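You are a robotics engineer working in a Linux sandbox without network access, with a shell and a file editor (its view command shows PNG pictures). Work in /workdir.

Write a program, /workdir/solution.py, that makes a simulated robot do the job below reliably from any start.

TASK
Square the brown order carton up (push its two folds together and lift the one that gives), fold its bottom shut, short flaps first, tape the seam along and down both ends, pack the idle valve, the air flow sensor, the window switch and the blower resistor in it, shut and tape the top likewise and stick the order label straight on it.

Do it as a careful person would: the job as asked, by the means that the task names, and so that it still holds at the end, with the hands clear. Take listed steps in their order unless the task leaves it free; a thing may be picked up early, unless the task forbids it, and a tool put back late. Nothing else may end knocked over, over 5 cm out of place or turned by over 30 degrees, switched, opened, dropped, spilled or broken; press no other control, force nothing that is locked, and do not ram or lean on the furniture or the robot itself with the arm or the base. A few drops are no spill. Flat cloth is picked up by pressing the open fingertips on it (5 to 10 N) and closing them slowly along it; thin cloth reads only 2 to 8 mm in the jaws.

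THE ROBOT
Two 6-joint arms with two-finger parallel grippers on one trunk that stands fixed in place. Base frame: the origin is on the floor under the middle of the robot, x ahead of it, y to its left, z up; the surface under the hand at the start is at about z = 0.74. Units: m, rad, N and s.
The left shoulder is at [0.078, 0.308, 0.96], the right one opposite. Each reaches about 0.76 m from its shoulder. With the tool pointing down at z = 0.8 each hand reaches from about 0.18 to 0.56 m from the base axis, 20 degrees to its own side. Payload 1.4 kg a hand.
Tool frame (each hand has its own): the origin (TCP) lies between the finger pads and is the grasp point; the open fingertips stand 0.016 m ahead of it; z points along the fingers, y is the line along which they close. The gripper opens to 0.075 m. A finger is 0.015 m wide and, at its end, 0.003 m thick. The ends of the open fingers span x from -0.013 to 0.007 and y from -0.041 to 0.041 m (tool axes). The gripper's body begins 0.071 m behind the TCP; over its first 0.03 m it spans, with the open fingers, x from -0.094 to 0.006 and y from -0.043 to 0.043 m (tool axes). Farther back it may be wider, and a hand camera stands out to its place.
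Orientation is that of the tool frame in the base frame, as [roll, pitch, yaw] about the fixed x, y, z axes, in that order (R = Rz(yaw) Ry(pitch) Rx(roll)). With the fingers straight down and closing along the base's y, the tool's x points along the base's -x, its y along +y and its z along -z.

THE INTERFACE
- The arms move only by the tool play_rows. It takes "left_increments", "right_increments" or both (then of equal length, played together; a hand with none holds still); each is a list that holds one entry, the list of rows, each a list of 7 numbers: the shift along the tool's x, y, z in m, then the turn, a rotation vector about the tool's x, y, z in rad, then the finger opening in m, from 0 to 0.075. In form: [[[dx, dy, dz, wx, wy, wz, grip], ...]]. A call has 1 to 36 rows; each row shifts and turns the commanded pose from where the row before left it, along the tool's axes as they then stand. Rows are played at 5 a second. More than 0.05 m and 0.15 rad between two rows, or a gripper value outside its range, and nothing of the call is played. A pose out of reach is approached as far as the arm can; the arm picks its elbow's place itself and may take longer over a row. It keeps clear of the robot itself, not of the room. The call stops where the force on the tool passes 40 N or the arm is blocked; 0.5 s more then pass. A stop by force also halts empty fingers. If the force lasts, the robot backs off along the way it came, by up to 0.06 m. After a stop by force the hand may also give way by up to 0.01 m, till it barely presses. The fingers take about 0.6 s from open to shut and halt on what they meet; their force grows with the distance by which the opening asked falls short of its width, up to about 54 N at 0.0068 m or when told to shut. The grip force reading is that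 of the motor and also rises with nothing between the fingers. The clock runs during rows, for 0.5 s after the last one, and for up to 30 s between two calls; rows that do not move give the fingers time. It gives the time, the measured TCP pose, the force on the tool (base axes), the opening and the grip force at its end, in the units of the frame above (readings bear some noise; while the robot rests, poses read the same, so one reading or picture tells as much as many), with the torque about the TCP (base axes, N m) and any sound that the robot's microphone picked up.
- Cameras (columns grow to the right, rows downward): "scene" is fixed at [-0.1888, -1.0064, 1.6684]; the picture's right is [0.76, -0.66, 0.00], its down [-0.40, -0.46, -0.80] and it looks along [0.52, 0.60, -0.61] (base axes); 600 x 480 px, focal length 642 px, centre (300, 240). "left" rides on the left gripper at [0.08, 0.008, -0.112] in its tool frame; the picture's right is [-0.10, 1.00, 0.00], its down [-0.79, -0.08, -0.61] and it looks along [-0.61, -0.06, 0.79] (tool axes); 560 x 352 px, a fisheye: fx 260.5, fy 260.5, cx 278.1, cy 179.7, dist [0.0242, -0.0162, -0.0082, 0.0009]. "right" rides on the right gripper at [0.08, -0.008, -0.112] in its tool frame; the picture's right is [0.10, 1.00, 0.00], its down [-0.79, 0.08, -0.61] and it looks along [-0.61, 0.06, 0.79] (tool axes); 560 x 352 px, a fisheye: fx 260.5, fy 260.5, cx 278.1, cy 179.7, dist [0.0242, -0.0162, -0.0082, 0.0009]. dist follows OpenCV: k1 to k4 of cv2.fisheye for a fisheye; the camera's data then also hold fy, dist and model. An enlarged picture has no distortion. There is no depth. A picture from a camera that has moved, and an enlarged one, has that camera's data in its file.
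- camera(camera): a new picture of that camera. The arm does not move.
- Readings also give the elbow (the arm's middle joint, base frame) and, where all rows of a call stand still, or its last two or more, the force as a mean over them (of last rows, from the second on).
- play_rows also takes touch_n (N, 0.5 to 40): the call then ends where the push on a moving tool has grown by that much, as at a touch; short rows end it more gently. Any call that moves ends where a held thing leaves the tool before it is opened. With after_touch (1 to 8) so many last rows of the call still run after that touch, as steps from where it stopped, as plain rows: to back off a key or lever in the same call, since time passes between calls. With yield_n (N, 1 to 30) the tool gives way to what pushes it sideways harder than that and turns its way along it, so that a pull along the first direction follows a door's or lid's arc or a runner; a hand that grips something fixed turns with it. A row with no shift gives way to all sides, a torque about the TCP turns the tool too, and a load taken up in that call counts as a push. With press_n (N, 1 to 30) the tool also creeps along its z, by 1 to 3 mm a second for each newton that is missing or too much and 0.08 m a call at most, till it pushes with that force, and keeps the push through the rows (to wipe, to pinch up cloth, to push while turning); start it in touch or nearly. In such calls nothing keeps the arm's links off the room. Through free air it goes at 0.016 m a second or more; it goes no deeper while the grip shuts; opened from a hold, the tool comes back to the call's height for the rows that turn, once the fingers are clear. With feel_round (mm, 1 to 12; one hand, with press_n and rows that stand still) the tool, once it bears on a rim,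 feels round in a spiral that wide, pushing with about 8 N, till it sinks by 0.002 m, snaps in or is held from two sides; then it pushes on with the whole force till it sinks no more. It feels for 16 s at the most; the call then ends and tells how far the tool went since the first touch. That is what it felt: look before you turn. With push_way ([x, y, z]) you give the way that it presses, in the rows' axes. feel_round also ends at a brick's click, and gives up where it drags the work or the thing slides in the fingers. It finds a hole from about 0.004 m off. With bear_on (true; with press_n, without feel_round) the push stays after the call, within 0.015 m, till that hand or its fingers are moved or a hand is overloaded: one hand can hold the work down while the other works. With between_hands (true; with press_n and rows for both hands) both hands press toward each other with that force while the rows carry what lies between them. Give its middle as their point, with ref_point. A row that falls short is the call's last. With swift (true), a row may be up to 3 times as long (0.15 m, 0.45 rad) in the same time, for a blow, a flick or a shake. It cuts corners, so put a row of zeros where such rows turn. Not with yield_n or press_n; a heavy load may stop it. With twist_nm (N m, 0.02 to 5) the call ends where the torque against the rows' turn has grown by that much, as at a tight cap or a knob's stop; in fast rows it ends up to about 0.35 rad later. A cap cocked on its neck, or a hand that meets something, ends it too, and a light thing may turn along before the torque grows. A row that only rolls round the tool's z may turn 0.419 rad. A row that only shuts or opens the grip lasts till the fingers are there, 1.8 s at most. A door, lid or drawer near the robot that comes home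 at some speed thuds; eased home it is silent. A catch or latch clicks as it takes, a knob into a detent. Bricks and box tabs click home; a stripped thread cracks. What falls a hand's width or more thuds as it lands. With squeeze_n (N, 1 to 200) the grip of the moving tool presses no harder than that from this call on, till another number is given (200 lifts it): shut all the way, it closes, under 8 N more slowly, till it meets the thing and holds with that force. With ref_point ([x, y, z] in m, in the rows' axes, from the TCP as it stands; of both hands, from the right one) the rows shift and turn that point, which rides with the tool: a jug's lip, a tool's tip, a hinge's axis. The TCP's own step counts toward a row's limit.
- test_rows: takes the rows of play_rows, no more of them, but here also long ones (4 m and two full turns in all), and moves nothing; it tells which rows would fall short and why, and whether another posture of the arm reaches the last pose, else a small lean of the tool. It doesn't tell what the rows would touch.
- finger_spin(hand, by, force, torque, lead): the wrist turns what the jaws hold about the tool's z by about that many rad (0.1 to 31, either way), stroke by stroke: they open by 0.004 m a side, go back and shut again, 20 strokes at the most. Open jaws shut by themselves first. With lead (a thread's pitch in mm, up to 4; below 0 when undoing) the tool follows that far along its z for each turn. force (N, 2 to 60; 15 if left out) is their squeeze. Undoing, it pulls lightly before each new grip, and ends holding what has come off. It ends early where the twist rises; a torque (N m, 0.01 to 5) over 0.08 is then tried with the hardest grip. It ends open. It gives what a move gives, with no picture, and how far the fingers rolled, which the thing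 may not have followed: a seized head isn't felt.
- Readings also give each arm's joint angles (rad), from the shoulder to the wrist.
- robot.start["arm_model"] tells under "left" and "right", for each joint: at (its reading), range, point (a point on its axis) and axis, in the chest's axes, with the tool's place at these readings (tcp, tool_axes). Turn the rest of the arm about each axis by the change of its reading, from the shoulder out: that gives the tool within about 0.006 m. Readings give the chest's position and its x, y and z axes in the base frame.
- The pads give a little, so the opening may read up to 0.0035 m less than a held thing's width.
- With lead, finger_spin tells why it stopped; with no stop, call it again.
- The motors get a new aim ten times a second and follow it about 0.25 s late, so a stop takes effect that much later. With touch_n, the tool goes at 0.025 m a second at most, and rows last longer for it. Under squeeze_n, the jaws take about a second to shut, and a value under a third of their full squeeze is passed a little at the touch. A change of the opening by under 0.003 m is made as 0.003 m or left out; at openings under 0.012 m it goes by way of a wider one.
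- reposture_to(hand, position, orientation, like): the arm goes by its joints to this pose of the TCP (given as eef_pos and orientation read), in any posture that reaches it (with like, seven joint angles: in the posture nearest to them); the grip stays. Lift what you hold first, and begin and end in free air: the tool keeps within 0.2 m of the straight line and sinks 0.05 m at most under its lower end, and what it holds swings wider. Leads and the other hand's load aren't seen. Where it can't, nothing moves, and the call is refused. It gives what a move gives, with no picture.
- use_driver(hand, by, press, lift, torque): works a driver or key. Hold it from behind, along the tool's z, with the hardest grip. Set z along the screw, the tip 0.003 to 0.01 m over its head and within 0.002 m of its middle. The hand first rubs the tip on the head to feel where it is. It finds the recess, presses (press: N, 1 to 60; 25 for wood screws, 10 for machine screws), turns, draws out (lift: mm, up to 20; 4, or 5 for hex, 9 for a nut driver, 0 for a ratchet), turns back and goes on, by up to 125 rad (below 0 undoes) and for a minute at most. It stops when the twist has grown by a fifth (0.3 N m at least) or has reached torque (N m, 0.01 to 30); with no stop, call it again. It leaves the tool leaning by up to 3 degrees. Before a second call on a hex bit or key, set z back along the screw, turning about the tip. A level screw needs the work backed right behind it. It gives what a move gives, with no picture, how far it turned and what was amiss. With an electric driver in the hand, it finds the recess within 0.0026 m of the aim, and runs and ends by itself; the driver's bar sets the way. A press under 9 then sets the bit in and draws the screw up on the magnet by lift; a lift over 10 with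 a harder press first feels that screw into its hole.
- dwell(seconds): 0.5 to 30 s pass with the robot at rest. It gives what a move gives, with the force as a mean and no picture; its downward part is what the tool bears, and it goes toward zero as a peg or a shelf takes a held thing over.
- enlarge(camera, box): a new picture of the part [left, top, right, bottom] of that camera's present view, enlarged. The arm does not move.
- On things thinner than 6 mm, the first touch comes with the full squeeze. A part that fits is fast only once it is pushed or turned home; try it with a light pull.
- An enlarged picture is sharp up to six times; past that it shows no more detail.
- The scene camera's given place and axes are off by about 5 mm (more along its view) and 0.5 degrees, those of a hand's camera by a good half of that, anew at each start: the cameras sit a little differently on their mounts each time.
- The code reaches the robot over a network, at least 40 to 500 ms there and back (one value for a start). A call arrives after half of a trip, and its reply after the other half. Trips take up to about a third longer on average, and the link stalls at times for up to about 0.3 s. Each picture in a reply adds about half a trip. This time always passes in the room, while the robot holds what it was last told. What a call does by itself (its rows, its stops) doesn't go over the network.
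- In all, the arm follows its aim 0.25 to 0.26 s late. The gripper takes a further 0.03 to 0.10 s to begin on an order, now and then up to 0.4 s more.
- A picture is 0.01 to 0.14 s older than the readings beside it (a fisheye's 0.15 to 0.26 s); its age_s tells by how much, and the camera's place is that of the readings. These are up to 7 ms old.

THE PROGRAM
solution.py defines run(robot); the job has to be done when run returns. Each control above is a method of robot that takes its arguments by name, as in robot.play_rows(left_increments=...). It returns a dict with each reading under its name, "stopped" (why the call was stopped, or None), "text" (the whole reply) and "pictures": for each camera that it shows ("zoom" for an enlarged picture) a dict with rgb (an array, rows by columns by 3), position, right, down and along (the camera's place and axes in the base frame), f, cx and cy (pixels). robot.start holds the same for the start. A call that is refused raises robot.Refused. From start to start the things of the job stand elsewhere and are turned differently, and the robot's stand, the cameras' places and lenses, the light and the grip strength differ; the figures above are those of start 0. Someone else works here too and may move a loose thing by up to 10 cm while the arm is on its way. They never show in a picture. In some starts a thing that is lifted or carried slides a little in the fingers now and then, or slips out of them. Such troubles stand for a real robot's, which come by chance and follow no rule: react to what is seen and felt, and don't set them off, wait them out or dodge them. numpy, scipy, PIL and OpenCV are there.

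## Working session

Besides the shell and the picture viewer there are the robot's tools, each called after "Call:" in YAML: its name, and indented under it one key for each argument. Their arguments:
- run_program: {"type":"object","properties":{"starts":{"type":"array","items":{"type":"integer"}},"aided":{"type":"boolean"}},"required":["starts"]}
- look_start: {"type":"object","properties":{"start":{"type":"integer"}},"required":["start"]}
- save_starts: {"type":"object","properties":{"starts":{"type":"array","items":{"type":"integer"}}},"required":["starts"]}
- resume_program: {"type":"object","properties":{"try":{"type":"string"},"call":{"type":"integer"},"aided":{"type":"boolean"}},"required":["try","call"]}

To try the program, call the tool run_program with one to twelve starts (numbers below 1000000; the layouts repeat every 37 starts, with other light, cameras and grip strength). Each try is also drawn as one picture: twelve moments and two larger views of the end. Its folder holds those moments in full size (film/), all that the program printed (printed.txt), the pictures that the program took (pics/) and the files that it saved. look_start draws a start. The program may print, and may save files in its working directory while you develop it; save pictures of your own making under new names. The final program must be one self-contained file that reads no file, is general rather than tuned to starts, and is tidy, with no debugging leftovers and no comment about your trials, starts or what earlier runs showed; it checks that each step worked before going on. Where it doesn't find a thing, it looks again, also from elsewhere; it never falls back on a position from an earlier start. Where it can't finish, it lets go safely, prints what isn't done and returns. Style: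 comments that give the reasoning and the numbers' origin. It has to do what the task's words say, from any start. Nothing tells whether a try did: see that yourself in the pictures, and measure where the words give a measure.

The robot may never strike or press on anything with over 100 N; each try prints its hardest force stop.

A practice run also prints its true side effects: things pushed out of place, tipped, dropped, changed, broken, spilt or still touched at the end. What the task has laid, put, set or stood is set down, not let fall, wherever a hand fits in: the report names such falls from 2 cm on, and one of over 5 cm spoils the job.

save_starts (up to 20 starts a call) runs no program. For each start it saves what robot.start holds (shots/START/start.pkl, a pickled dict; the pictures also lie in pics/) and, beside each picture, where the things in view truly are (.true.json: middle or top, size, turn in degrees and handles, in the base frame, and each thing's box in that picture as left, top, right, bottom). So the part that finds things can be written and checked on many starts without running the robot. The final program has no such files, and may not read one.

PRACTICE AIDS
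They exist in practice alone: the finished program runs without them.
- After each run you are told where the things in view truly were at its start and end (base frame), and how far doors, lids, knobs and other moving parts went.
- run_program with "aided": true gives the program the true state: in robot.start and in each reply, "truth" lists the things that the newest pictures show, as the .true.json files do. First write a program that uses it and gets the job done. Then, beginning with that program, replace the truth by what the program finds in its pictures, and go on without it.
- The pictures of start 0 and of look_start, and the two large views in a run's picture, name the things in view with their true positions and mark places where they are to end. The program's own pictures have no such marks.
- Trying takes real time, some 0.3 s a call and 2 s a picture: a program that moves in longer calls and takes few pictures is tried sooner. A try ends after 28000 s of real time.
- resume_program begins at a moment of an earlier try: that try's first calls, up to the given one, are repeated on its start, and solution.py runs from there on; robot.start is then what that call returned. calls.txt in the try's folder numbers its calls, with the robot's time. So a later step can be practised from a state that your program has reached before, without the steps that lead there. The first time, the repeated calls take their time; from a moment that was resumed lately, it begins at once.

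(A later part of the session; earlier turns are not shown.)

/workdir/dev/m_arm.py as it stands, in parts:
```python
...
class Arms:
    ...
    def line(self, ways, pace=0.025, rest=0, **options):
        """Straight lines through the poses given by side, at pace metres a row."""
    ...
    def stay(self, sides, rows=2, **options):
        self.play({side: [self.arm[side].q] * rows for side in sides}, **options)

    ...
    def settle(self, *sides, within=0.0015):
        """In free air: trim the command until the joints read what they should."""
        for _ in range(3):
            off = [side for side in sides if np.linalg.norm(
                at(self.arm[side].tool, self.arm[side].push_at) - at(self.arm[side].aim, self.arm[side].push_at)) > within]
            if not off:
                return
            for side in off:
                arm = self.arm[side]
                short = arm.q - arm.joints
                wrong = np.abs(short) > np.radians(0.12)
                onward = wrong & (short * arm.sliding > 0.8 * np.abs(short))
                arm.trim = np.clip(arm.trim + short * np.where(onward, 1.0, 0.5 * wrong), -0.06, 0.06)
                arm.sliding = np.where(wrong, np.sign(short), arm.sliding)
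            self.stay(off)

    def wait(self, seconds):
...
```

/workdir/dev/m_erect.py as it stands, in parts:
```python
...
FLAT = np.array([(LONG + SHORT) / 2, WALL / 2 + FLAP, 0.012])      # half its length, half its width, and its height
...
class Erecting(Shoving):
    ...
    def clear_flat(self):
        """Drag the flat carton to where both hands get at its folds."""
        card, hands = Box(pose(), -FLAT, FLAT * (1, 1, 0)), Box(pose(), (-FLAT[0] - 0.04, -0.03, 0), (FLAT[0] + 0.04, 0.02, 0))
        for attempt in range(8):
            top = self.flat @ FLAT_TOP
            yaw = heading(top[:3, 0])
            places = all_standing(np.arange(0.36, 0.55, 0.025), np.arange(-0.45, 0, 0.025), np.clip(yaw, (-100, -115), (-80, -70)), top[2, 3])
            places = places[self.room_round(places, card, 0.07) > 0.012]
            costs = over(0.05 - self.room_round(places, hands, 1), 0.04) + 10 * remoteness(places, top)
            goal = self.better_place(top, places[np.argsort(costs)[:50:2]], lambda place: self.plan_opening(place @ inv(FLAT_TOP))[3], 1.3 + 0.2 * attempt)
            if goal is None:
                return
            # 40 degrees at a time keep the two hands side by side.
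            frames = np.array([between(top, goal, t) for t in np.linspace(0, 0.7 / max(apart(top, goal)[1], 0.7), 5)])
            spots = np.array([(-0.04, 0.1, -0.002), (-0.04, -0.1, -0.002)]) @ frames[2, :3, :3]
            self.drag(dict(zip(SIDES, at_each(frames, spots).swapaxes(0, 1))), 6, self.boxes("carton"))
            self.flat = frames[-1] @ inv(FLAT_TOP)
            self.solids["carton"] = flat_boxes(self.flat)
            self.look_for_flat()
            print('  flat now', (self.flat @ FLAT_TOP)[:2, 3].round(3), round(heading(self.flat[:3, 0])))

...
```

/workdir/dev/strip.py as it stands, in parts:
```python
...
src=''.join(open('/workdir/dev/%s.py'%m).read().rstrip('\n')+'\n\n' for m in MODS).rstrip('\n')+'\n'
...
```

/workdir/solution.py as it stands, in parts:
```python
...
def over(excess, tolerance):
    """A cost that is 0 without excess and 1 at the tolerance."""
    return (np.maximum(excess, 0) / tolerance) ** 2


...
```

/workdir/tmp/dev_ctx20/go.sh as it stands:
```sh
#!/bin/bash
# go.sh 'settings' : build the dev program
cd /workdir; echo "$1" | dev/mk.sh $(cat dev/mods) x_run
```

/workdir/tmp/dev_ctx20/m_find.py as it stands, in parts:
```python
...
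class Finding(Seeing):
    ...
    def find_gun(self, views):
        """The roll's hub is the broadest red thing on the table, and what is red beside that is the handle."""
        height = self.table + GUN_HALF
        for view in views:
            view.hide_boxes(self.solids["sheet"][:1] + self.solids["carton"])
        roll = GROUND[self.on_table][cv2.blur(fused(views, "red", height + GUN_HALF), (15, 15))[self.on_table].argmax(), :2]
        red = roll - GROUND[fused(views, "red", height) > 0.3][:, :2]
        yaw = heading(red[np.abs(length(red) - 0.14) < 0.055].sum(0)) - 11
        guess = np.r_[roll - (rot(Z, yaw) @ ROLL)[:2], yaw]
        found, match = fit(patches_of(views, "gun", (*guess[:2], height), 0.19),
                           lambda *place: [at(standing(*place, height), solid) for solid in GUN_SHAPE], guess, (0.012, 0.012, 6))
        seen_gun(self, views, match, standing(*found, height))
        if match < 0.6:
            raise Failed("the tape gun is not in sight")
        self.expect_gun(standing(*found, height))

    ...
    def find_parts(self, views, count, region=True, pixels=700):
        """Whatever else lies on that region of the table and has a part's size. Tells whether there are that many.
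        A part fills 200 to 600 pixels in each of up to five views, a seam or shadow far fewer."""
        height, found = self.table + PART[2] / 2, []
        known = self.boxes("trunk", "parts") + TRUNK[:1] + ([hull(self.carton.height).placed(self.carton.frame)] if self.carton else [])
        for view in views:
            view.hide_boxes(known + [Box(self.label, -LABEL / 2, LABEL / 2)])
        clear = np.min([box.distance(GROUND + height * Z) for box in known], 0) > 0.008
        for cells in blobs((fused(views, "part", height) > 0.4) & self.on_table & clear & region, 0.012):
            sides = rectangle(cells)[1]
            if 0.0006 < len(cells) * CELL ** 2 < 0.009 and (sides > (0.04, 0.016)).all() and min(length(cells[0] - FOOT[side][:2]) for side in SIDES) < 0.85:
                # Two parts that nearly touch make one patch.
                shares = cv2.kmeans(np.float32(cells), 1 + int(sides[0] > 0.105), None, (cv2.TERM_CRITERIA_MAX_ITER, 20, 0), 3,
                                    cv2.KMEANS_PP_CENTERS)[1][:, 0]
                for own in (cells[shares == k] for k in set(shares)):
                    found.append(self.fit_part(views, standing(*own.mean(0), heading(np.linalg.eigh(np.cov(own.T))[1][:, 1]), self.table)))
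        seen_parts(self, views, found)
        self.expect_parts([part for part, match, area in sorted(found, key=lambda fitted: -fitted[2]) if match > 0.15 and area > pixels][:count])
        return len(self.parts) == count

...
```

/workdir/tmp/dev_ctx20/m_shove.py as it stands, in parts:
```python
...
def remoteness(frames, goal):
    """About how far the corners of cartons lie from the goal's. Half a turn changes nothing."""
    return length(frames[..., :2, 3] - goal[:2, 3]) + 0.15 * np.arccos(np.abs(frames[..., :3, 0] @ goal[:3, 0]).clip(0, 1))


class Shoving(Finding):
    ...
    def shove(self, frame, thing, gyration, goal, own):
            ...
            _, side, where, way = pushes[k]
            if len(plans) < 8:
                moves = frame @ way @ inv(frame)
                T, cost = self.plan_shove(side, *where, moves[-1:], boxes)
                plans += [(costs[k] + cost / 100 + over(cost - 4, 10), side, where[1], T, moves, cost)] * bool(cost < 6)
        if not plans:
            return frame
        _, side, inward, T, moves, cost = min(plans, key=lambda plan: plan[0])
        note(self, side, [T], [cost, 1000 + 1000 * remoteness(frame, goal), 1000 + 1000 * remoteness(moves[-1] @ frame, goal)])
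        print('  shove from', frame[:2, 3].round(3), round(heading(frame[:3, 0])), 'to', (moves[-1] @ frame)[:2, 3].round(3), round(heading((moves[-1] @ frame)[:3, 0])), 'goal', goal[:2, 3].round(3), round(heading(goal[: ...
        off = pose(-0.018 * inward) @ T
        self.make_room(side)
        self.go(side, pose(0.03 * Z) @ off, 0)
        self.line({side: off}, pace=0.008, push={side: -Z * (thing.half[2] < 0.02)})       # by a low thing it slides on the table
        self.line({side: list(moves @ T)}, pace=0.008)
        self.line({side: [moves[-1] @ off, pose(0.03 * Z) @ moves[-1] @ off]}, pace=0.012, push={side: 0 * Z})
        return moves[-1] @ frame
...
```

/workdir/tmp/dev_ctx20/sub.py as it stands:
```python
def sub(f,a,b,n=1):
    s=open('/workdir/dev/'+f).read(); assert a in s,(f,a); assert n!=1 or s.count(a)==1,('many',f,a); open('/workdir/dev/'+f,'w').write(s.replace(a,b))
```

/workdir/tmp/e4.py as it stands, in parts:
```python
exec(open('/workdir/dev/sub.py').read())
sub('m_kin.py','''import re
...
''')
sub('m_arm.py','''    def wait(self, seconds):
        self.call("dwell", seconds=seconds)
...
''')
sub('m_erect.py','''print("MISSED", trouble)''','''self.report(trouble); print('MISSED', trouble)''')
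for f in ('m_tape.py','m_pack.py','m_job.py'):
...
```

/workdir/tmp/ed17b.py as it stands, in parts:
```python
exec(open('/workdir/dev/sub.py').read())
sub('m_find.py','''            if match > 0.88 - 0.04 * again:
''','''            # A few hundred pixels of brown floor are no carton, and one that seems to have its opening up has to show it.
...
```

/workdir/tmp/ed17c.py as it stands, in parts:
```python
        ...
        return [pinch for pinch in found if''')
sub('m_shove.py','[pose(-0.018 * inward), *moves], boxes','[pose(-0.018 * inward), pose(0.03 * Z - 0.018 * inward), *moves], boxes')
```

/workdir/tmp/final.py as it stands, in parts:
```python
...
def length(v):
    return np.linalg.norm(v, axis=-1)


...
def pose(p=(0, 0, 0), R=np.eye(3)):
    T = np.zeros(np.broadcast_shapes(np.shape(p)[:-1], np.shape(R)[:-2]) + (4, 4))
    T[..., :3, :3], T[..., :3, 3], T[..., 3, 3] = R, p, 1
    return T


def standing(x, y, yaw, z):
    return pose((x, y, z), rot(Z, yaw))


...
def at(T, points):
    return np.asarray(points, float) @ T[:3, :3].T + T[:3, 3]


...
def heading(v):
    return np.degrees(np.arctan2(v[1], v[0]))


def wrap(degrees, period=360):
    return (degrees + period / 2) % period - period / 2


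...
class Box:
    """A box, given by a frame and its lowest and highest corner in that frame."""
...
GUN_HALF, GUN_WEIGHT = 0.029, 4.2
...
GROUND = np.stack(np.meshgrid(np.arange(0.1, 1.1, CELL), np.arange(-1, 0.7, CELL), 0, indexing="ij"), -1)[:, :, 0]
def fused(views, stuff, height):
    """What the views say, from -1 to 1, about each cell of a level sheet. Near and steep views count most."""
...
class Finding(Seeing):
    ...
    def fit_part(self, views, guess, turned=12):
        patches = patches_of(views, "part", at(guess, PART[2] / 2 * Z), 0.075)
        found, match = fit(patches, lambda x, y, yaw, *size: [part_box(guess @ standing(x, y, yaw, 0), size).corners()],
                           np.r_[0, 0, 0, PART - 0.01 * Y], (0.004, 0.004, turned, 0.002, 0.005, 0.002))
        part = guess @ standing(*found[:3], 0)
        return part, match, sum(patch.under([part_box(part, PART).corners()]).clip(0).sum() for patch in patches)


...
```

```bash
cd /workdir && cat > dev/wrap.py <<'EOF'
"""Wraps long lines without changing the syntax tree."""
import ast,io,re,tokenize,textwrap
W=120
def tokens(src): return list(tokenize.generate_tokens(io.StringIO(src).readline))
def even(text,first,rest):
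    n=len(textwrap.wrap(text,W,initial_indent=first,subsequent_indent=rest,break_on_hyphens=False))
    if n==2:
        cuts=[m.end() for m in re.finditer(r'[.:;] ',text) if len(first)+m.end()<=W and len(rest)+len(text)-m.end()<=W]
        dots=[c for c in cuts if text[c-2]=='.']
        if dots: return [first+text[:dots[-1]].rstrip(),rest+text[dots[-1]:]]
    for w in range(W,60,-1):
        out=textwrap.wrap(text,w,initial_indent=first,subsequent_indent=rest,break_on_hyphens=False)
        if len(out[-1].strip())>28 or n==1: return out
KIND={'for':0,'if':1,'else':2,'or':1.5,'and':2,'+':2.5,'-':3,'&':2.5,'@':6,'*':6,'<':6,'>':6}
def layouts(line,indent,extra=0):
    toks=[t for t in tokens(line) if t.string.strip()]; stack=[]; cands=[]
    for k,t in enumerate(toks):
        if stack:
            prev=toks[k-1]; top=stack[-1]
            kind=KIND.get(t.string) if prev.end[1]<t.start[1] and toks[k+1].start[1]>t.end[1] else None
            if prev.string==',' and not top[1]: kind=1; top[2]=t.start[1]
            if kind is not None: cands.append((t.start[1],3*len(stack)+kind+1.5*(t.string=='for' and top[3]),top[0],top[2],len(stack)))
        if t.type==tokenize.OP and t.string in '([{': stack.append([t.end[1],False,t.end[1],False])
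        elif t.type==tokenize.OP and t.string in ')]}': stack.pop()
        elif stack and t.string in ('lambda','for'): stack[-1][1]=True; stack[-1][3]|=t.string=='for'
        elif stack and t.string in (':','in'): stack[-1][1]=False
    best=[1e9,None]
    def col(parts,pos):
        s,i=[p for p in parts if p[0]<=pos][-1]; return i+pos-s
    def go(parts,cost,depth):
        s,i=parts[-1]
        if cost>=best[0] or len(parts)>5: return
        def ragged(end): return 2*any(s<c[0]<end and c[4]<depth for c in cands)
        if i+len(line)-s<=W:
            ends=[p[0] for p in parts[1:]]+[len(line)]; out=[' '*p[1]+line[p[0]:e].rstrip() for p,e in zip(parts,ends)]
            cost+=ragged(len(line))+sum((W-len(l))**2 for l in out[:-1])/3000+max(25-len(out[-1].strip()),0)/12
            if cost<best[0]: best[:]=cost,out
            return
        for pos,c,opening,item,d in cands[::-1]:
            if s+6<pos and i+pos-1-s<=W:
                odd=5*(item not in (opening,pos) and item not in [p[0] for p in parts])
                k=col(parts,opening-1)+1
                go(parts+[(pos,k+4*(extra and k==indent+4))],cost+5+c+odd+ragged(pos)+max(k-50,0)/6,d)
    go([(0,indent)],0,0); return best
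def wrap_statement(text,indent):
    block=text.endswith(':'); options=[layouts(text,indent,block)]
    m=re.match(r'(return |if |elif |[\w.,\[\] <]+? [+*]?= )',text)
    if m:
        c,out=layouts(text[:m.end()]+'('+(text[m.end():-1]+'):' if block else text[m.end():]+')'),indent,block); options.append([c+0.5,out])
    return min(options,key=lambda o:o[0])[1]
def wrap_code(src):
    lines=src.split('\n'); edits=[]; run=[]
    for t in tokens(src):
        if t.type in (tokenize.INDENT,tokenize.DEDENT,tokenize.NL) or t.type==tokenize.COMMENT and not run: continue
        if t.type!=tokenize.NEWLINE: run.append(t); continue
        own,run=run,[]; a,b,indent=own[0].start[0]-1,own[-1].end[0],own[0].start[1]; pad=' '*indent
        if max(map(len,lines[a:b]))<=W: continue
        if len(own)==1: edits.append((a,b,even(' '.join(own[0].string.split()),pad,pad))); continue
        part,above=lines[a:b],[]
        if own[-1].type==tokenize.COMMENT:
            note=own[-1].string[2:]; part[-1]=part[-1][:own[-1].start[1]].rstrip()
            if len(part)==1 and len(part[0])+4+len(note)<=W: edits.append((a,b,[part[0]+'  # '+note])); continue
            above=[pad+'# '+note[0].upper()+note[1:]+'.']
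        text=re.sub(r'([(\[{]) ',r'\1',' '.join(l.strip() for l in part))
        edits.append((a,b,above+(wrap_statement(text,indent) or part)))
    k=0
    while k<len(lines):
        m=re.match(r'\s*# (?!---)',lines[k]); a=k; k+=1
        if m:
            while lines[k].startswith(m[0]): k+=1
            if max(map(len,lines[a:k]))>W: edits.append((a,k,even(' '.join(l.strip()[2:] for l in lines[a:k]),m[0],m[0])))
    for a,b,new in sorted(edits,reverse=True): lines[a:b]=new
    return '\n'.join(lines)
def skeleton(src):
    tree=ast.parse(src)
    for n in ast.walk(tree):
        if isinstance(n,ast.Expr) and isinstance(n.value,ast.Constant): n.value.value=' '.join(n.value.value.split())
    return ast.dump(tree)
def wrapped(src):
    out=wrap_code(src); assert skeleton(out)==skeleton(src); return out
EOF
cat > tmp/e5.py <<'EOF'
exec(open('/workdir/dev/sub.py').read())
sub('m_arm.py','''            off = [side for side in sides if np.linalg.norm(
                at(self.arm[side].tool, self.arm[side].push_at) - at(self.arm[side].aim, self.arm[side].push_at)) > within]
            if not off:
                return
            for side in off:
                arm = self.arm[side]
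''','''            off = [arm for arm in map(self.arm.get, sides) if length(at(arm.tool, arm.push_at) - at(arm.aim, arm.push_at)) > within]
            if not off:
                return
            for arm in off:
''')
sub('m_arm.py','''            self.stay(off)
''','''            self.stay([arm.side for arm in off])
''')
sub('m_find.py','''        roll = GROUND[self.on_table][cv2.blur(fused(views, "red", height + GUN_HALF), (15, 15))[self.on_table].argmax(), :2]
''','''        redness = cv2.blur(fused(views, "red", height + GUN_HALF), (15, 15))
        roll = GROUND[self.on_table][redness[self.on_table].argmax(), :2]
''')
sub('m_find.py','''                    found.append(self.fit_part(views, standing(*own.mean(0), heading(np.linalg.eigh(np.cov(own.T))[1][:, 1]), self.table)))
''','''                    yaw = heading(np.linalg.eigh(np.cov(own.T))[1][:, 1])
                    found.append(self.fit_part(views, standing(*own.mean(0), yaw, self.table)))
''')
sub('m_erect.py','''        card, hands = Box(pose(), -FLAT, FLAT * (1, 1, 0)), Box(pose(), (-FLAT[0] - 0.04, -0.03, 0), (FLAT[0] + 0.04, 0.02, 0))
''','''        card = Box(pose(), -FLAT, FLAT * (1, 1, 0))
        hands = Box(pose(), (-FLAT[0] - 0.04, -0.03, 0), (FLAT[0] + 0.04, 0.02, 0))
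''')
EOF
python3 tmp/e5.py; time python3 dev/strip.py tmp/final.py; awk 'length>120 {print NR": "length": "$0}' tmp/final.py; grep -n "^class Shoving" tmp/final.py; sed -n '/^class Shoving/,/def draw_in/p' tmp/final.py | tail -62; sed -n '/^class Job/,$p' tmp/final.py | tail -32
```

```text
undefined set()
never used set() set()
2809 lines; longest 120 ; over 140: 0 ; over 120: 0
1375:class Shoving(Finding):
            where = at(frame, spot), frame[:3, :3] @ inward, depth
            cost, side = min((self.plan_shove(side, *where, [], boxes)[1], side) for side in SIDES)
            if cost < 4 and min(box.distance(where[0] - 0.018 * where[1] - depth * Z) for box in boxes) > 0.008:
                pushes += [(cost, side, where, np.array([np.linalg.matrix_power(step, k) for k in range(0, count, 2)]))
                           for count in range(3, 20, 2)]
        if not pushes:
            return frame
        ease, steps = np.array([push[0] for push in pushes]) / 100, np.array([push[3][-1] for push in pushes])
        first = remoteness(frame @ steps, goal)
        second = (remoteness((frame @ steps)[:, None] @ steps, goal) + ease + 0.015).min(1)
        wanted = min(0.03, self.room_round(frame[None], shape, 0.05, boxes)[0])
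        costs = (0.25 * first + np.minimum(first, second)
                 + over(wanted - self.room_round(frame @ steps, shape, 0.05, boxes), 0.08))
        costs += over((frame @ steps)[:, 0, 3] - max(FARTHEST, frame[0, 3], goal[0, 3]), 0.2)
        plans = []
        for k in np.argsort(costs + ease)[:40]:
            _, side, where, way = pushes[k]
            if len(plans) < 8:
                moves = frame @ way @ inv(frame)
                T, cost = self.plan_shove(side, *where, moves[-1:], boxes)
                plans += [(costs[k] + cost / 100 + over(cost - 4, 10), side, where[1], T, moves, cost)] * bool(cost < 6)
        if not plans:
            return frame
        _, side, inward, T, moves, cost = min(plans, key=lambda plan: plan[0])
        off = pose(-0.018 * inward) @ T
        self.make_room(side)
        self.go(side, pose(0.03 * Z) @ off, 0)
        # By a low thing it slides on the table.
        self.line({side: off}, pace=0.008, push={side: -Z * (thing.half[2] < 0.02)})
        self.line({side: list(moves @ T)}, pace=0.008)
        self.line({side: [moves[-1] @ off, pose(0.03 * Z) @ moves[-1] @ off]}, pace=0.012, push={side: 0 * Z})
        return moves[-1] @ frame

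    def plan_drag(self, side, track, boxes, others_way=()):
        R = attitudes(side, track.mean(0), range(0, 76, 5))
        steps = [poking(spot, R, Z) for spot in track]
        # The thing may hang back by a step, and the arm must not be stretched straight then.
        liking = [1 + R[:, 2, 2] + slippery(R, Z) + over(-inverse(side, before)[1], 0.05)
                  for before in steps[:1] + steps[:-1]]
        for k, T in enumerate(others_way):
            liking[k] += crowding(side, inverse(side, steps[k])[0], 0, swept(other(side), [T]))
        return self.choose(side, steps, [boxes] * len(track), liking, touching=4, opening=0, alone=True)

    def drag(self, tracks, press, boxes):
        """Fingertips bear on a thing's top and take it along their tracks.
        The table holds back with some 0.4 of the pressure."""
        ways = {}
        for side, track in tracks.items():
            ways[side], _ = self.plan_drag(side, track, boxes, ways.get(other(side), ()))
        for side in SIDES:
            self.park(side)
        for side, way in ways.items():
            self.go(side, pose(0.025 * Z) @ way[0], 0)
        self.settle(*ways, within=0.003)
        self.line({side: way[0] for side, way in ways.items()}, pace=0.008)
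        self.stay(ways, 3, push=dict.fromkeys(ways, -press * Z))
        self.line(ways, pace=0.006, rest=2,
                  push={side: press * (0.4 * unit(track[-1] - track[0]) - Z) for side, track in tracks.items()})
        self.line({side: pose(0.04 * Z) @ way[-1] for side, way in ways.items()}, pace=0.008,
                  push=dict.fromkeys(ways, 0 * Z))

    def draw_in(self, frame, own, spot, press, costs_of):
                ("packing the parts", self.pack),
                ("folding the top", self.fold_flaps),
                ("taping the top", self.tape_seam),
                ("putting the tape gun back", self.return_gun),
                ("laying the label on", self.stick_label),
                ("pressing the label down", self.smooth_label)]

    def persist(self, step):
        """After a mishap: let go, look at the carton, and go on with the step from how things then stand."""
        for _ in range(6):
            try:
                return step()
            except Missed as trouble:
                self.report(trouble)
                self.let_go()
                if self.gun is not None and "gun" not in self.solids:
                    self.look_for_gun()
                if self.carton:
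                    self.find_carton()
        step()


def run(robot):
    job = Job(robot)
    steps = job.steps()
    try:
        while steps:
            job.persist(steps[0][1])
            job.report("done " + steps.pop(0)[0])
    except Exception as trouble:              # whatever has gone wrong, the hands still have to let go
        print("Stopped: %s. Not done: %s." % (trouble, ", ".join(name for name, _ in steps)))
    job.let_go()
real	0m1.034s
user	0m1.009s
sys	0m0.025s
```

```bash
cd /workdir && python3 - <<'EOF'
exec(open('/workdir/dev/sub.py').read())
sub('m_shove.py','''                plans += [(costs[k] + cost / 100 + over(cost - 4, 10), side, where[1], T, moves, cost)] * bool(cost < 6)
''','''                if cost < 6:
                    plans.append((costs[k] + cost / 100 + over(cost - 4, 10), side, where[1], T, moves))
''')
sub('m_shove.py','''        _, side, inward, T, moves, cost = min(plans''','''        _, side, inward, T, moves = min(plans''')
sub('m_shove.py','''        note(self, side, [T], [cost, 1000 + 1000 * remoteness(frame, goal)''','''        note(self, side, [T], [0, 1000 + 1000 * remoteness(frame, goal)''')
EOF
dev/go.sh ''; timeout 400 python3 dev/dry.py 4 36 2>&1 | tail -8 | cut -c1-400; python3 dev/strip.py solution.py; cp solution.py tmp/final_A.py
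```

```text
4: lay_guR 3.6, DRAG2:6, workplR 5.5, lay_reR 4.3, workplR 2.2, workplR 2.2, squeezR 3.5, SHOVE13, SHOVE13, SHOVE13, workplR 2.4, DRAG1:6, dragR 2.8, lay_reR 6.3, LOW(set_down r -0.10), pack_nR 2.3, stowR 4.4, stowR 2.5, lay_reL 2.9, stowR 3.7, squeezR 3.3 => ok (sim 1437 cpu 84)
36: DRAG2:6, squeezR 3.4, SHOVE13, SHOVE13, workplR 2.1, stowR 3.1, stowR 3.1, stowR 3.5, lay_reL 3.0, stowR 2.1, squeezR 3.3, SHOVE13 => ok (sim 1347 cpu 73)
undefined set()
never used set() set()
2810 lines; longest 120 ; over 140: 0 ; over 120: 0
```

Call:
run_program:
  starts: [153,154,155,156,157,158,159,160,161,162,163,164]

```text
start 153: the program ran to its end; ended at 1793 s after 764 calls; force stops 0; side effects: none; picture: runs/112_start153/film.png
truly, at the start (base frame, m): brown order carton middle [0.434, -0.283, 0.741], turned -116.0 degrees; idle valve middle [0.32, -0.05, 0.757], turned -5.0 degrees; brown order carton inside top [0.394, -0.264, 0.828], turned -116.0 degrees; air flow sensor middle [0.493, -0.061, 0.752], turned 116.0 degrees; window switch middle [0.566, 0.063, 0.755], turned -129.0 degrees; blower resistor middle [0.466, 0.115, 0.754], turned 19.0 degrees; order label middle [0.669, -0.108, 0.814], turned -68.0 degrees; brown order carton front bottom flap middle [0.349, -0.242, 0.741], turned to 0.0 degrees (shut 90.0, open 0.0); brown order carton left bottom flap middle [0.368, -0.212, 0.748], turned to 0.0 degrees (shut 90.0, open 0.0); brown order carton back bottom flap middle [0.275, -0.395, 0.751], turned to 0.0 degrees (shut 90.0, open 0.0); brown order carton left wall middle [0.449, -0.252, 0.748], turned to 2.0 degrees (shut 90.0, open 0.0); brown order carton right bottom flap middle [0.263, -0.428, 0.744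], turned to -0.0 degrees (shut 90.0, open 0.0); brown order carton back wall middle [0.359, -0.436, 0.751], turned to 178.0 degrees (shut 90.0, open 0.0); brown order carton right wall middle [0.344, -0.468, 0.744], turned to 2.0 degrees (shut 90.0, open 0.0); brown order carton front top flap middle [0.518, -0.324, 0.741], turned to 0.0 degrees (shut 90.0, open 0.0); brown order carton left top flap middle [0.53, -0.291, 0.748], turned to 0.0 degrees (shut 90.0, open 0.0)
truly, at the end (base frame, m): brown order carton middle [0.439, -0.218, 0.792], turned -19.0 degrees; order label middle [0.426, -0.258, 0.844], turned -109.0 degrees; brown order carton back top flap middle [0.391, -0.34, 0.842], turned to 90.1 degrees (shut 90.0, open 0.0); brown order carton left top flap middle [0.333, -0.276, 0.838], turned to 90.0 degrees (shut 90.0, open 0.0); brown order carton back wall middle [0.378, -0.381, 0.792], turned to 87.9 degrees (shut 90.0, open 0.0); brown order carton front top flap middle [0.426, -0.259, 0.842], turned to 90.2 degrees (shut 90.0, open 0.0); brown order carton right top flap middle [0.484, -0.323, 0.838], turned to 90.0 degrees (shut 90.0, open 0.0); brown order carton left wall middle [0.293, -0.26, 0.792], turned to 92.1 degrees (shut 90.0, open 0.0); brown order carton right wall middle [0.524, -0.339, 0.792], turned to 92.1 degrees (shut 90.0, open 0.0)
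truly, parts that move: brown order carton front bottom flap turns from 90 (shut) to 0 (open) degrees: 0 at the start, -2.7 to 90.5 on the way, 90 at the end; brown order carton left bottom flap turns from 90 (shut) to 0 (open) degrees: 0 at the start, 0 to 118.7 on the way, 89.7 at the end; brown order carton back bottom flap turns from 90 (shut) to 0 (open) degrees: 0 at the start, -8.2 to 90.3 on the way, 90 at the end; brown order carton left wall turns from 90 (shut) to 0 (open) degrees: 2 at the start, 2 to 135 on the way, 92.1 at the end; brown order carton right bottom flap turns from 90 (shut) to 0 (open) degrees: -0 at the start, -1.2 to 157.1 on the way, 89.7 at the end; brown order carton back wall turns from 90 (shut) to 0 (open) degrees: 178 at the start, 45 to 178 on the way, 87.9 at the end; brown order carton right wall turns from 90 (shut) to 0 (open) degrees: 2 at the start, 2 to 135 on the way, 92.1 at the end; brown order carton front top flap turns from 90 (shut) to 0 (open) degrees: 0 at the start, -2 to 90.3 on the way, 90.2 at the end
   49 s: done finding the things
   49 s: done making room
  194 s: done squaring the carton up
  239 s: done standing it up
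  401 s: done folding the bottom
  623 s: done taping the bottom
  748 s: done turning it over
 1182 s: done packing the parts
 1380 s: done folding the top
 1530 s: done taping the top
 1603 s: done putting the tape gun back
 1700 s: done laying the label on
 1780 s: done pressing the label down

start 154: the program ran to its end; ended at 543 s after 222 calls; force stops 0; side effects: none; picture: runs/112_start154/film.png
truly, at the start (base frame, m): brown order carton middle [0.443, -0.277, 0.734], turned -103.0 degrees; idle valve middle [0.449, 0.055, 0.75], turned 87.0 degrees; brown order carton inside top [0.4, -0.267, 0.82], turned -103.0 degrees; air flow sensor middle [0.316, -0.053, 0.745], turned 9.0 degrees; window switch middle [0.369, 0.13, 0.747], turned 67.0 degrees; blower resistor middle [0.35, 0.021, 0.747], turned 171.0 degrees; order label middle [0.566, -0.017, 0.807], turned -127.0 degrees; brown order carton front bottom flap middle [0.352, -0.256, 0.734], turned to 0.0 degrees (shut 90.0, open 0.0); brown order carton left bottom flap middle [0.363, -0.222, 0.741], turned to 0.0 degrees (shut 90.0, open 0.0); brown order carton back bottom flap middle [0.314, -0.421, 0.743], turned to 0.0 degrees (shut 90.0, open 0.0); brown order carton right bottom flap middle [0.31, -0.457, 0.737], turned to -0.0 degrees (shut 90.0, open 0.0); brown order carton left wall middle [0.451, -0.242, 0.741], turned to 2.0 degrees (shut 90.0, open 0.0); brown order carton back wall middle [0.405, -0.442, 0.743], turned to 178.0 degrees (shut 90.0, open 0.0); brown order carton right wall middle [0.397, -0.477, 0.737], turned to 2.0 degrees (shut 90.0, open 0.0); brown order carton left top flap middle [0.538, -0.262, 0.741], turned to 0.0 degrees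 (shut 90.0, open 0.0); brown order carton front top flap middle [0.534, -0.298, 0.734], turned to 0.0 degrees (shut 90.0, open 0.0)
truly, at the end (base frame, m): brown order carton middle [0.416, -0.184, 0.868], turned -142.0 degrees; idle valve middle [0.449, 0.055, 0.75], turned 87.0 degrees; brown order carton inside top [0.47, -0.252, 0.913], turned -142.0 degrees; air flow sensor middle [0.315, -0.053, 0.745], turned 9.0 degrees; window switch middle [0.369, 0.13, 0.747], turned 67.0 degrees; blower resistor middle [0.35, 0.021, 0.747], turned 171.0 degrees; order label middle [0.566, -0.017, 0.807], turned -127.0 degrees; brown order carton right bottom flap middle [0.364, -0.333, 0.958], turned to 0.0 degrees (shut 90.0, open 0.0); brown order carton right wall middle [0.364, -0.333, 0.868], turned to 82.4 degrees (shut 90.0, open 0.0); brown order carton back bottom flap middle [0.505, -0.334, 0.962], turned to -1.4 degrees (shut 90.0, open 0.0); brown order carton front bottom flap middle [0.416, -0.183, 0.962], turned to -1.4 degrees (shut 90.0, open 0.0); brown order carton back wall middle [0.504, -0.333, 0.868], turned to 97.6 degrees (shut 90.0, open 0.0); brown order carton right top flap middle [0.364, -0.333, 0.778], turned to -0.0 degrees (shut 90.0, open 0.0); brown order carton left bottom flap middle [0.557, -0.184, 0.958], turned to -0.0 degrees (shut 90.0, open 0.0)
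truly, parts that move: brown order carton front bottom flap turns from 90 (shut) to 0 (open) degrees: 0 at the start, -1.4 to 2.7 on the way, -1.4 at the end; brown order carton left bottom flap turns from 90 (shut) to 0 (open) degrees: 0 at the start, 0 to 0 on the way, -0 at the end; brown order carton back bottom flap turns from 90 (shut) to 0 (open) degrees: 0 at the start, -2 to 4.9 on the way, -1.4 at the end; brown order carton right bottom flap turns from 90 (shut) to 0 (open) degrees: -0 at the start, -0 to -0 on the way, 0 at the end; brown order carton left wall turns from 90 (shut) to 0 (open) degrees: 2 at the start, 2 to 135 on the way, 82.4 at the end; brown order carton back wall turns from 90 (shut) to 0 (open) degrees: 178 at the start, 45 to 178 on the way, 97.6 at the end; brown order carton right wall turns from 90 (shut) to 0 (open) degrees: 2 at the start, 2 to 135 on the way, 82.4 at the end; brown order carton left top flap turns from 90 (shut) to 0 (open) degrees: 0 at the start, 0 to 1.2 on the way, 1.2 at the end
   54 s: done finding the things
  126 s: done making room
  216 s: done squaring the carton up
  249 s: the jaws have not got the thing
  304 s: the jaws have not got the thing
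  341 s: the right arm cannot reach
  371 s: the right arm cannot reach
  400 s: the right arm cannot reach
  424 s: the right arm cannot reach
  455 s: the right arm cannot reach
  484 s: the right arm cannot reach
  507 s: the right arm cannot reach
Stopped: the carton cannot be brought within reach. Not done: standing it up, folding the bottom, taping the bottom, turning it over, packing the parts, folding the top, taping the top, putting the tape gun back, laying the label on, pressing the label down.

start 155: the program ran to its end; ended at 208 s after 100 calls; force stops 0; side effects: none; picture: runs/112_start155/film.png
truly, at the start (base frame, m): brown order carton middle [0.531, -0.285, 0.735], turned -94.0 degrees; idle valve middle [0.547, 0.054, 0.751], turned 69.0 degrees; brown order carton inside top [0.487, -0.282, 0.821], turned -94.0 degrees; air flow sensor middle [0.49, -0.086, 0.746], turned -179.0 degrees; window switch middle [0.432, 0.034, 0.748], turned 156.0 degrees; blower resistor middle [0.586, -0.106, 0.748], turned -73.0 degrees; order label middle [0.75, -0.051, 0.808], turned -101.0 degrees; brown order carton left bottom flap middle [0.444, -0.243, 0.741], turned to 0.0 degrees (shut 90.0, open 0.0); brown order carton front bottom flap middle [0.438, -0.278, 0.735], turned to 0.0 degrees (shut 90.0, open 0.0); brown order carton left wall middle [0.534, -0.25, 0.741], turned to 2.0 degrees (shut 90.0, open 0.0); brown order carton back bottom flap middle [0.425, -0.447, 0.744], turned to 0.0 degrees (shut 90.0, open 0.0); brown order carton left top flap middle [0.624, -0.256, 0.741], turned to 0.0 degrees (shut 90.0, open 0.0)
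truly, at the end (base frame, m): brown order carton middle [0.448, -0.297, 0.735], turned -96.0 degrees; idle valve middle [0.547, 0.054, 0.751], turned 69.0 degrees; brown order carton inside top [0.404, -0.293, 0.821], turned -96.0 degrees; air flow sensor middle [0.49, -0.086, 0.746], turned -179.0 degrees; window switch middle [0.432, 0.034, 0.748], turned 156.0 degrees; blower resistor middle [0.586, -0.106, 0.748], turned -73.0 degrees; order label middle [0.75, -0.051, 0.808], turned -101.0 degrees; brown order carton back bottom flap middle [0.336, -0.456, 0.744], turned to 0.0 degrees (shut 90.0, open 0.0); brown order carton back wall middle [0.429, -0.466, 0.744], turned to 178.0 degrees (shut 90.0, open 0.0); brown order carton front bottom flap middle [0.355, -0.287, 0.735], turned to -0.0 degrees (shut 90.0, open 0.0)
truly, parts that move: brown order carton left bottom flap turns from 90 (shut) to 0 (open) degrees: 0 at the start, 0 to 0.3 on the way, 0.3 at the end; brown order carton front bottom flap turns from 90 (shut) to 0 (open) degrees: 0 at the start, 0 to 0 on the way, -0 at the end; brown order carton left wall turns from 90 (shut) to 0 (open) degrees: 2 at the start, 2 to 2 on the way, 2 at the end; brown order carton back bottom flap turns from 90 (shut) to 0 (open) degrees: 0 at the start, 0 to 0 on the way, 0 at the end; brown order carton left top flap turns from 90 (shut) to 0 (open) degrees: 0 at the start, 0 to 0 on the way, 0 at the end; brown order carton back wall turns from 90 (shut) to 0 (open) degrees: 178 at the start, 178 to 178 on the way, 178 at the end; brown order carton back top flap turns from 90 (shut) to 0 (open) degrees: 0 at the start, 0 to 0 on the way, 0 at the end; brown order carton front top flap turns from 90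 (shut) to 0 (open) degrees: 0 at the start, 0 to 0 on the way, 0 at the end
   50 s: done finding the things
  136 s: done making room
Stopped: -0.0004879333764429263 is not a number from 0 to 0.075. Not done: squaring the carton up, standing it up, folding the bottom, taping the bottom, turning it over, packing the parts, folding the top, taping the top, putting the tape gun back, laying the label on, pressing the label down.

start 156: the program ran to its end; ended at 1847 s after 822 calls; force stops 0; side effects: none; picture: runs/112_start156/film.png
truly, at the start (base frame, m): brown order carton middle [0.485, -0.24, 0.75], turned -91.0 degrees; idle valve middle [0.395, 0.047, 0.766], turned -75.0 degrees; brown order carton inside top [0.441, -0.24, 0.836], turned -91.0 degrees; air flow sensor middle [0.4, 0.161, 0.761], turned 162.0 degrees; window switch middle [0.595, 0.12, 0.763], turned -79.0 degrees; blower resistor middle [0.499, 0.108, 0.763], turned 59.0 degrees; order label middle [0.639, 0.003, 0.823], turned -91.0 degrees; brown order carton left bottom flap middle [0.396, -0.204, 0.757], turned to 0.0 degrees (shut 90.0, open 0.0); brown order carton front bottom flap middle [0.391, -0.239, 0.75], turned to 0.0 degrees (shut 90.0, open 0.0); brown order carton left wall middle [0.486, -0.205, 0.757], turned to 2.0 degrees (shut 90.0, open 0.0); brown order carton back bottom flap middle [0.389, -0.409, 0.759], turned to 0.0 degrees (shut 90.0, open 0.0); brown order carton left top flap middle [0.576, -0.206, 0.757], turned to 0.0 degrees (shut 90.0, open 0.0); brown order carton right bottom flap middle [0.392, -0.444, 0.753], turned to -0.0 degrees (shut 90.0, open 0.0); brown order carton front top flap middle [0.579, -0.242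, 0.75], turned to 0.0 degrees (shut 90.0, open 0.0); brown order carton back wall middle [0.483, -0.41, 0.759], turned to 178.0 degrees (shut 90.0, open 0.0); brown order carton right wall middle [0.482, -0.445, 0.753], turned to 2.0 degrees (shut 90.0, open 0.0)
truly, at the end (base frame, m): brown order carton middle [0.543, -0.158, 0.8], turned -43.0 degrees; order label middle [0.459, -0.251, 0.853], turned -132.0 degrees; brown order carton back top flap middle [0.449, -0.249, 0.851], turned to 90.2 degrees (shut 90.0, open 0.0); brown order carton back wall middle [0.419, -0.28, 0.8], turned to 87.9 degrees (shut 90.0, open 0.0); brown order carton left top flap middle [0.423, -0.166, 0.847], turned to 90.0 degrees (shut 90.0, open 0.0); brown order carton right top flap middle [0.539, -0.272, 0.847], turned to 90.0 degrees (shut 90.0, open 0.0)
truly, parts that move: brown order carton left bottom flap turns from 90 (shut) to 0 (open) degrees: 0 at the start, 0 to 118.7 on the way, 89.7 at the end; brown order carton front bottom flap turns from 90 (shut) to 0 (open) degrees: 0 at the start, -3.8 to 90.3 on the way, 90 at the end; brown order carton left wall turns from 90 (shut) to 0 (open) degrees: 2 at the start, 2 to 135 on the way, 92.1 at the end; brown order carton back bottom flap turns from 90 (shut) to 0 (open) degrees: 0 at the start, -8.2 to 90.3 on the way, 90 at the end; brown order carton left top flap turns from 90 (shut) to 0 (open) degrees: 0 at the start, -0.2 to 120 on the way, 90 at the end; brown order carton right bottom flap turns from 90 (shut) to 0 (open) degrees: -0 at the start, -1.3 to 156.4 on the way, 89.7 at the end; brown order carton front top flap turns from 90 (shut) to 0 (open) degrees: 0 at the start, -1.6 to 90.3 on the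 way, 89.9 at the end; brown order carton back wall turns from 90 (shut) to 0 (open) degrees: 178 at the start, 45 to 178 on the way, 87.9 at the end
   51 s: done finding the things
  116 s: done making room
  244 s: done squaring the carton up
  292 s: done standing it up
  472 s: done folding the bottom
  683 s: the seam is not taped yet
  844 s: done taping the bottom
  981 s: done turning it over
 1318 s: done packing the parts
 1464 s: done folding the top
 1625 s: done taping the top
 1681 s: done putting the tape gun back
 1756 s: done laying the label on
 1834 s: done pressing the label down

start 157: the program ran to its end; ended at 1695 s after 754 calls; force stops 0; side effects: none; picture: runs/112_start157/film.png
truly, at the start (base frame, m): idle valve middle [0.454, 0.135, 0.753], turned -101.0 degrees; brown order carton inside top [0.495, -0.045, 0.823], turned -119.0 degrees; air flow sensor middle [0.344, 0.07, 0.748], turned -163.0 degrees; window switch middle [0.444, 0.298, 0.75], turned -78.0 degrees; blower resistor middle [0.337, 0.301, 0.75], turned 7.0 degrees; order label middle [0.582, 0.2, 0.81], turned -95.0 degrees; brown order carton back bottom flap middle [0.37, -0.17, 0.747], turned to 0.0 degrees (shut 90.0, open 0.0); brown order carton right bottom flap middle [0.356, -0.203, 0.74], turned to -0.0 degrees (shut 90.0, open 0.0); brown order carton front bottom flap middle [0.452, -0.022, 0.737], turned to 0.0 degrees (shut 90.0, open 0.0); label feeder middle [0.608, 0.197, 0.772], turned -95.0 degrees; brown order carton left bottom flap middle [0.472, 0.007, 0.744], turned to 0.0 degrees (shut 90.0, open 0.0); brown order carton back wall middle [0.452, -0.216, 0.747], turned to 178.0 degrees (shut 90.0, open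 0.0); brown order carton right wall middle [0.435, -0.247, 0.74], turned to 2.0 degrees (shut 90.0, open 0.0); brown order carton left wall middle [0.551, -0.036, 0.744], turned to 2.0 degrees (shut 90.0, open 0.0); brown order carton back top flap middle [0.534, -0.261, 0.747], turned to 0.0 degrees (shut 90.0, open 0.0); brown order carton right top flap middle [0.514, -0.29, 0.74], turned to -0.0 degrees (shut 90.0, open 0.0)
truly, at the end (base frame, m): brown order carton middle [0.538, -0.127, 0.787], turned -40.0 degrees; order label middle [0.505, -0.164, 0.84], turned -130.0 degrees; brown order carton back top flap middle [0.449, -0.223, 0.838], turned to 90.2 degrees (shut 90.0, open 0.0); brown order carton back wall middle [0.422, -0.256, 0.787], turned to 87.9 degrees (shut 90.0, open 0.0)
truly, parts that move: brown order carton back bottom flap turns from 90 (shut) to 0 (open) degrees: 0 at the start, -19.4 to 90.3 on the way, 90 at the end; brown order carton right bottom flap turns from 90 (shut) to 0 (open) degrees: -0 at the start, -1.2 to 155.5 on the way, 89.7 at the end; brown order carton front bottom flap turns from 90 (shut) to 0 (open) degrees: 0 at the start, -5 to 90.4 on the way, 90 at the end; brown order carton left bottom flap turns from 90 (shut) to 0 (open) degrees: 0 at the start, 0 to 117.5 on the way, 89.7 at the end; brown order carton back wall turns from 90 (shut) to 0 (open) degrees: 178 at the start, 45 to 178 on the way, 87.9 at the end; brown order carton right wall turns from 90 (shut) to 0 (open) degrees: 2 at the start, 2 to 135 on the way, 92.1 at the end; brown order carton left wall turns from 90 (shut) to 0 (open) degrees: 2 at the start, 2 to 135 on the way, 92.1 at the end; brown order carton back top flap turns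 from 90 (shut) to 0 (open) degrees: 0 at the start, -3.4 to 90.3 on the way, 90.2 at the end
   51 s: done finding the things
   51 s: done making room
  191 s: done squaring the carton up
  266 s: done standing it up
  422 s: done folding the bottom
  615 s: the seam is not taped yet
  767 s: done taping the bottom
  877 s: done turning it over
 1199 s: done packing the parts
 1335 s: done folding the top
 1488 s: done taping the top
 1533 s: done putting the tape gun back
 1605 s: done laying the label on
 1682 s: done pressing the label down

start 158: the program ran to its end; ended at 2100 s after 827 calls; force stops 0; side effects: none; picture: runs/112_start158/film.png
truly, at the start (base frame, m): brown order carton middle [0.478, -0.214, 0.737], turned -54.0 degrees; idle valve middle [0.491, 0.044, 0.753], turned -6.0 degrees; brown order carton inside top [0.442, -0.24, 0.823], turned -54.0 degrees; air flow sensor middle [0.372, -0.018, 0.748], turned -130.0 degrees; window switch middle [0.361, 0.134, 0.75], turned 146.0 degrees; blower resistor middle [0.467, 0.156, 0.75], turned 75.0 degrees; order label middle [0.607, 0.078, 0.81], turned -59.0 degrees; brown order carton left bottom flap middle [0.384, -0.238, 0.743], turned to 0.0 degrees (shut 90.0, open 0.0); brown order carton front bottom flap middle [0.402, -0.268, 0.737], turned to 0.0 degrees (shut 90.0, open 0.0); brown order carton left wall middle [0.457, -0.185, 0.743], turned to 2.0 degrees (shut 90.0, open 0.0); brown order carton left top flap middle [0.53, -0.132, 0.743], turned to 0.0 degrees (shut 90.0, open 0.0); brown order carton front top flap middle [0.554, -0.159, 0.737], turned to 0.0 degrees (shut 90.0, open 0.0); brown order carton back bottom flap middle [0.501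, -0.406, 0.746], turned to 0.0 degrees (shut 90.0, open 0.0); brown order carton back wall middle [0.577, -0.351, 0.746], turned to 178.0 degrees (shut 90.0, open 0.0)
truly, at the end (base frame, m): brown order carton middle [0.569, -0.148, 0.787], turned -50.0 degrees; order label middle [0.536, -0.174, 0.84], turned -141.0 degrees; brown order carton back top flap middle [0.471, -0.233, 0.838], turned to 90.1 degrees (shut 90.0, open 0.0); brown order carton back wall middle [0.438, -0.261, 0.787], turned to 90.8 degrees (shut 90.0, open 0.0); brown order carton right top flap middle [0.554, -0.265, 0.83], turned to 95.7 degrees (shut 90.0, open 0.0)
truly, parts that move: brown order carton left bottom flap turns from 90 (shut) to 0 (open) degrees: 0 at the start, 0 to 118.3 on the way, 89.7 at the end; brown order carton front bottom flap turns from 90 (shut) to 0 (open) degrees: 0 at the start, -3.7 to 90.5 on the way, 90 at the end; brown order carton left wall turns from 90 (shut) to 0 (open) degrees: 2 at the start, 2 to 135 on the way, 89.2 at the end; brown order carton left top flap turns from 90 (shut) to 0 (open) degrees: 0 at the start, 0 to 118.5 on the way, 90 at the end; brown order carton front top flap turns from 90 (shut) to 0 (open) degrees: 0 at the start, -1.3 to 90.3 on the way, 90.2 at the end; brown order carton back bottom flap turns from 90 (shut) to 0 (open) degrees: 0 at the start, -18.6 to 90.3 on the way, 90 at the end; brown order carton back wall turns from 90 (shut) to 0 (open) degrees: 178 at the start, 45 to 178 on the way, 90.8 at the end; brown order carton back top flap turns from 90 (shut) to 0 (open) degrees: 0 at the start, -3.2 to 90.5 on the way, 90.1 at the end
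   60 s: done finding the things
  135 s: done making room
  330 s: done squaring the carton up
  380 s: done standing it up
  596 s: done folding the bottom
  839 s: the seam is not taped yet
 1015 s: done taping the bottom
 1138 s: done turning it over
 1343 s: a part has been moved
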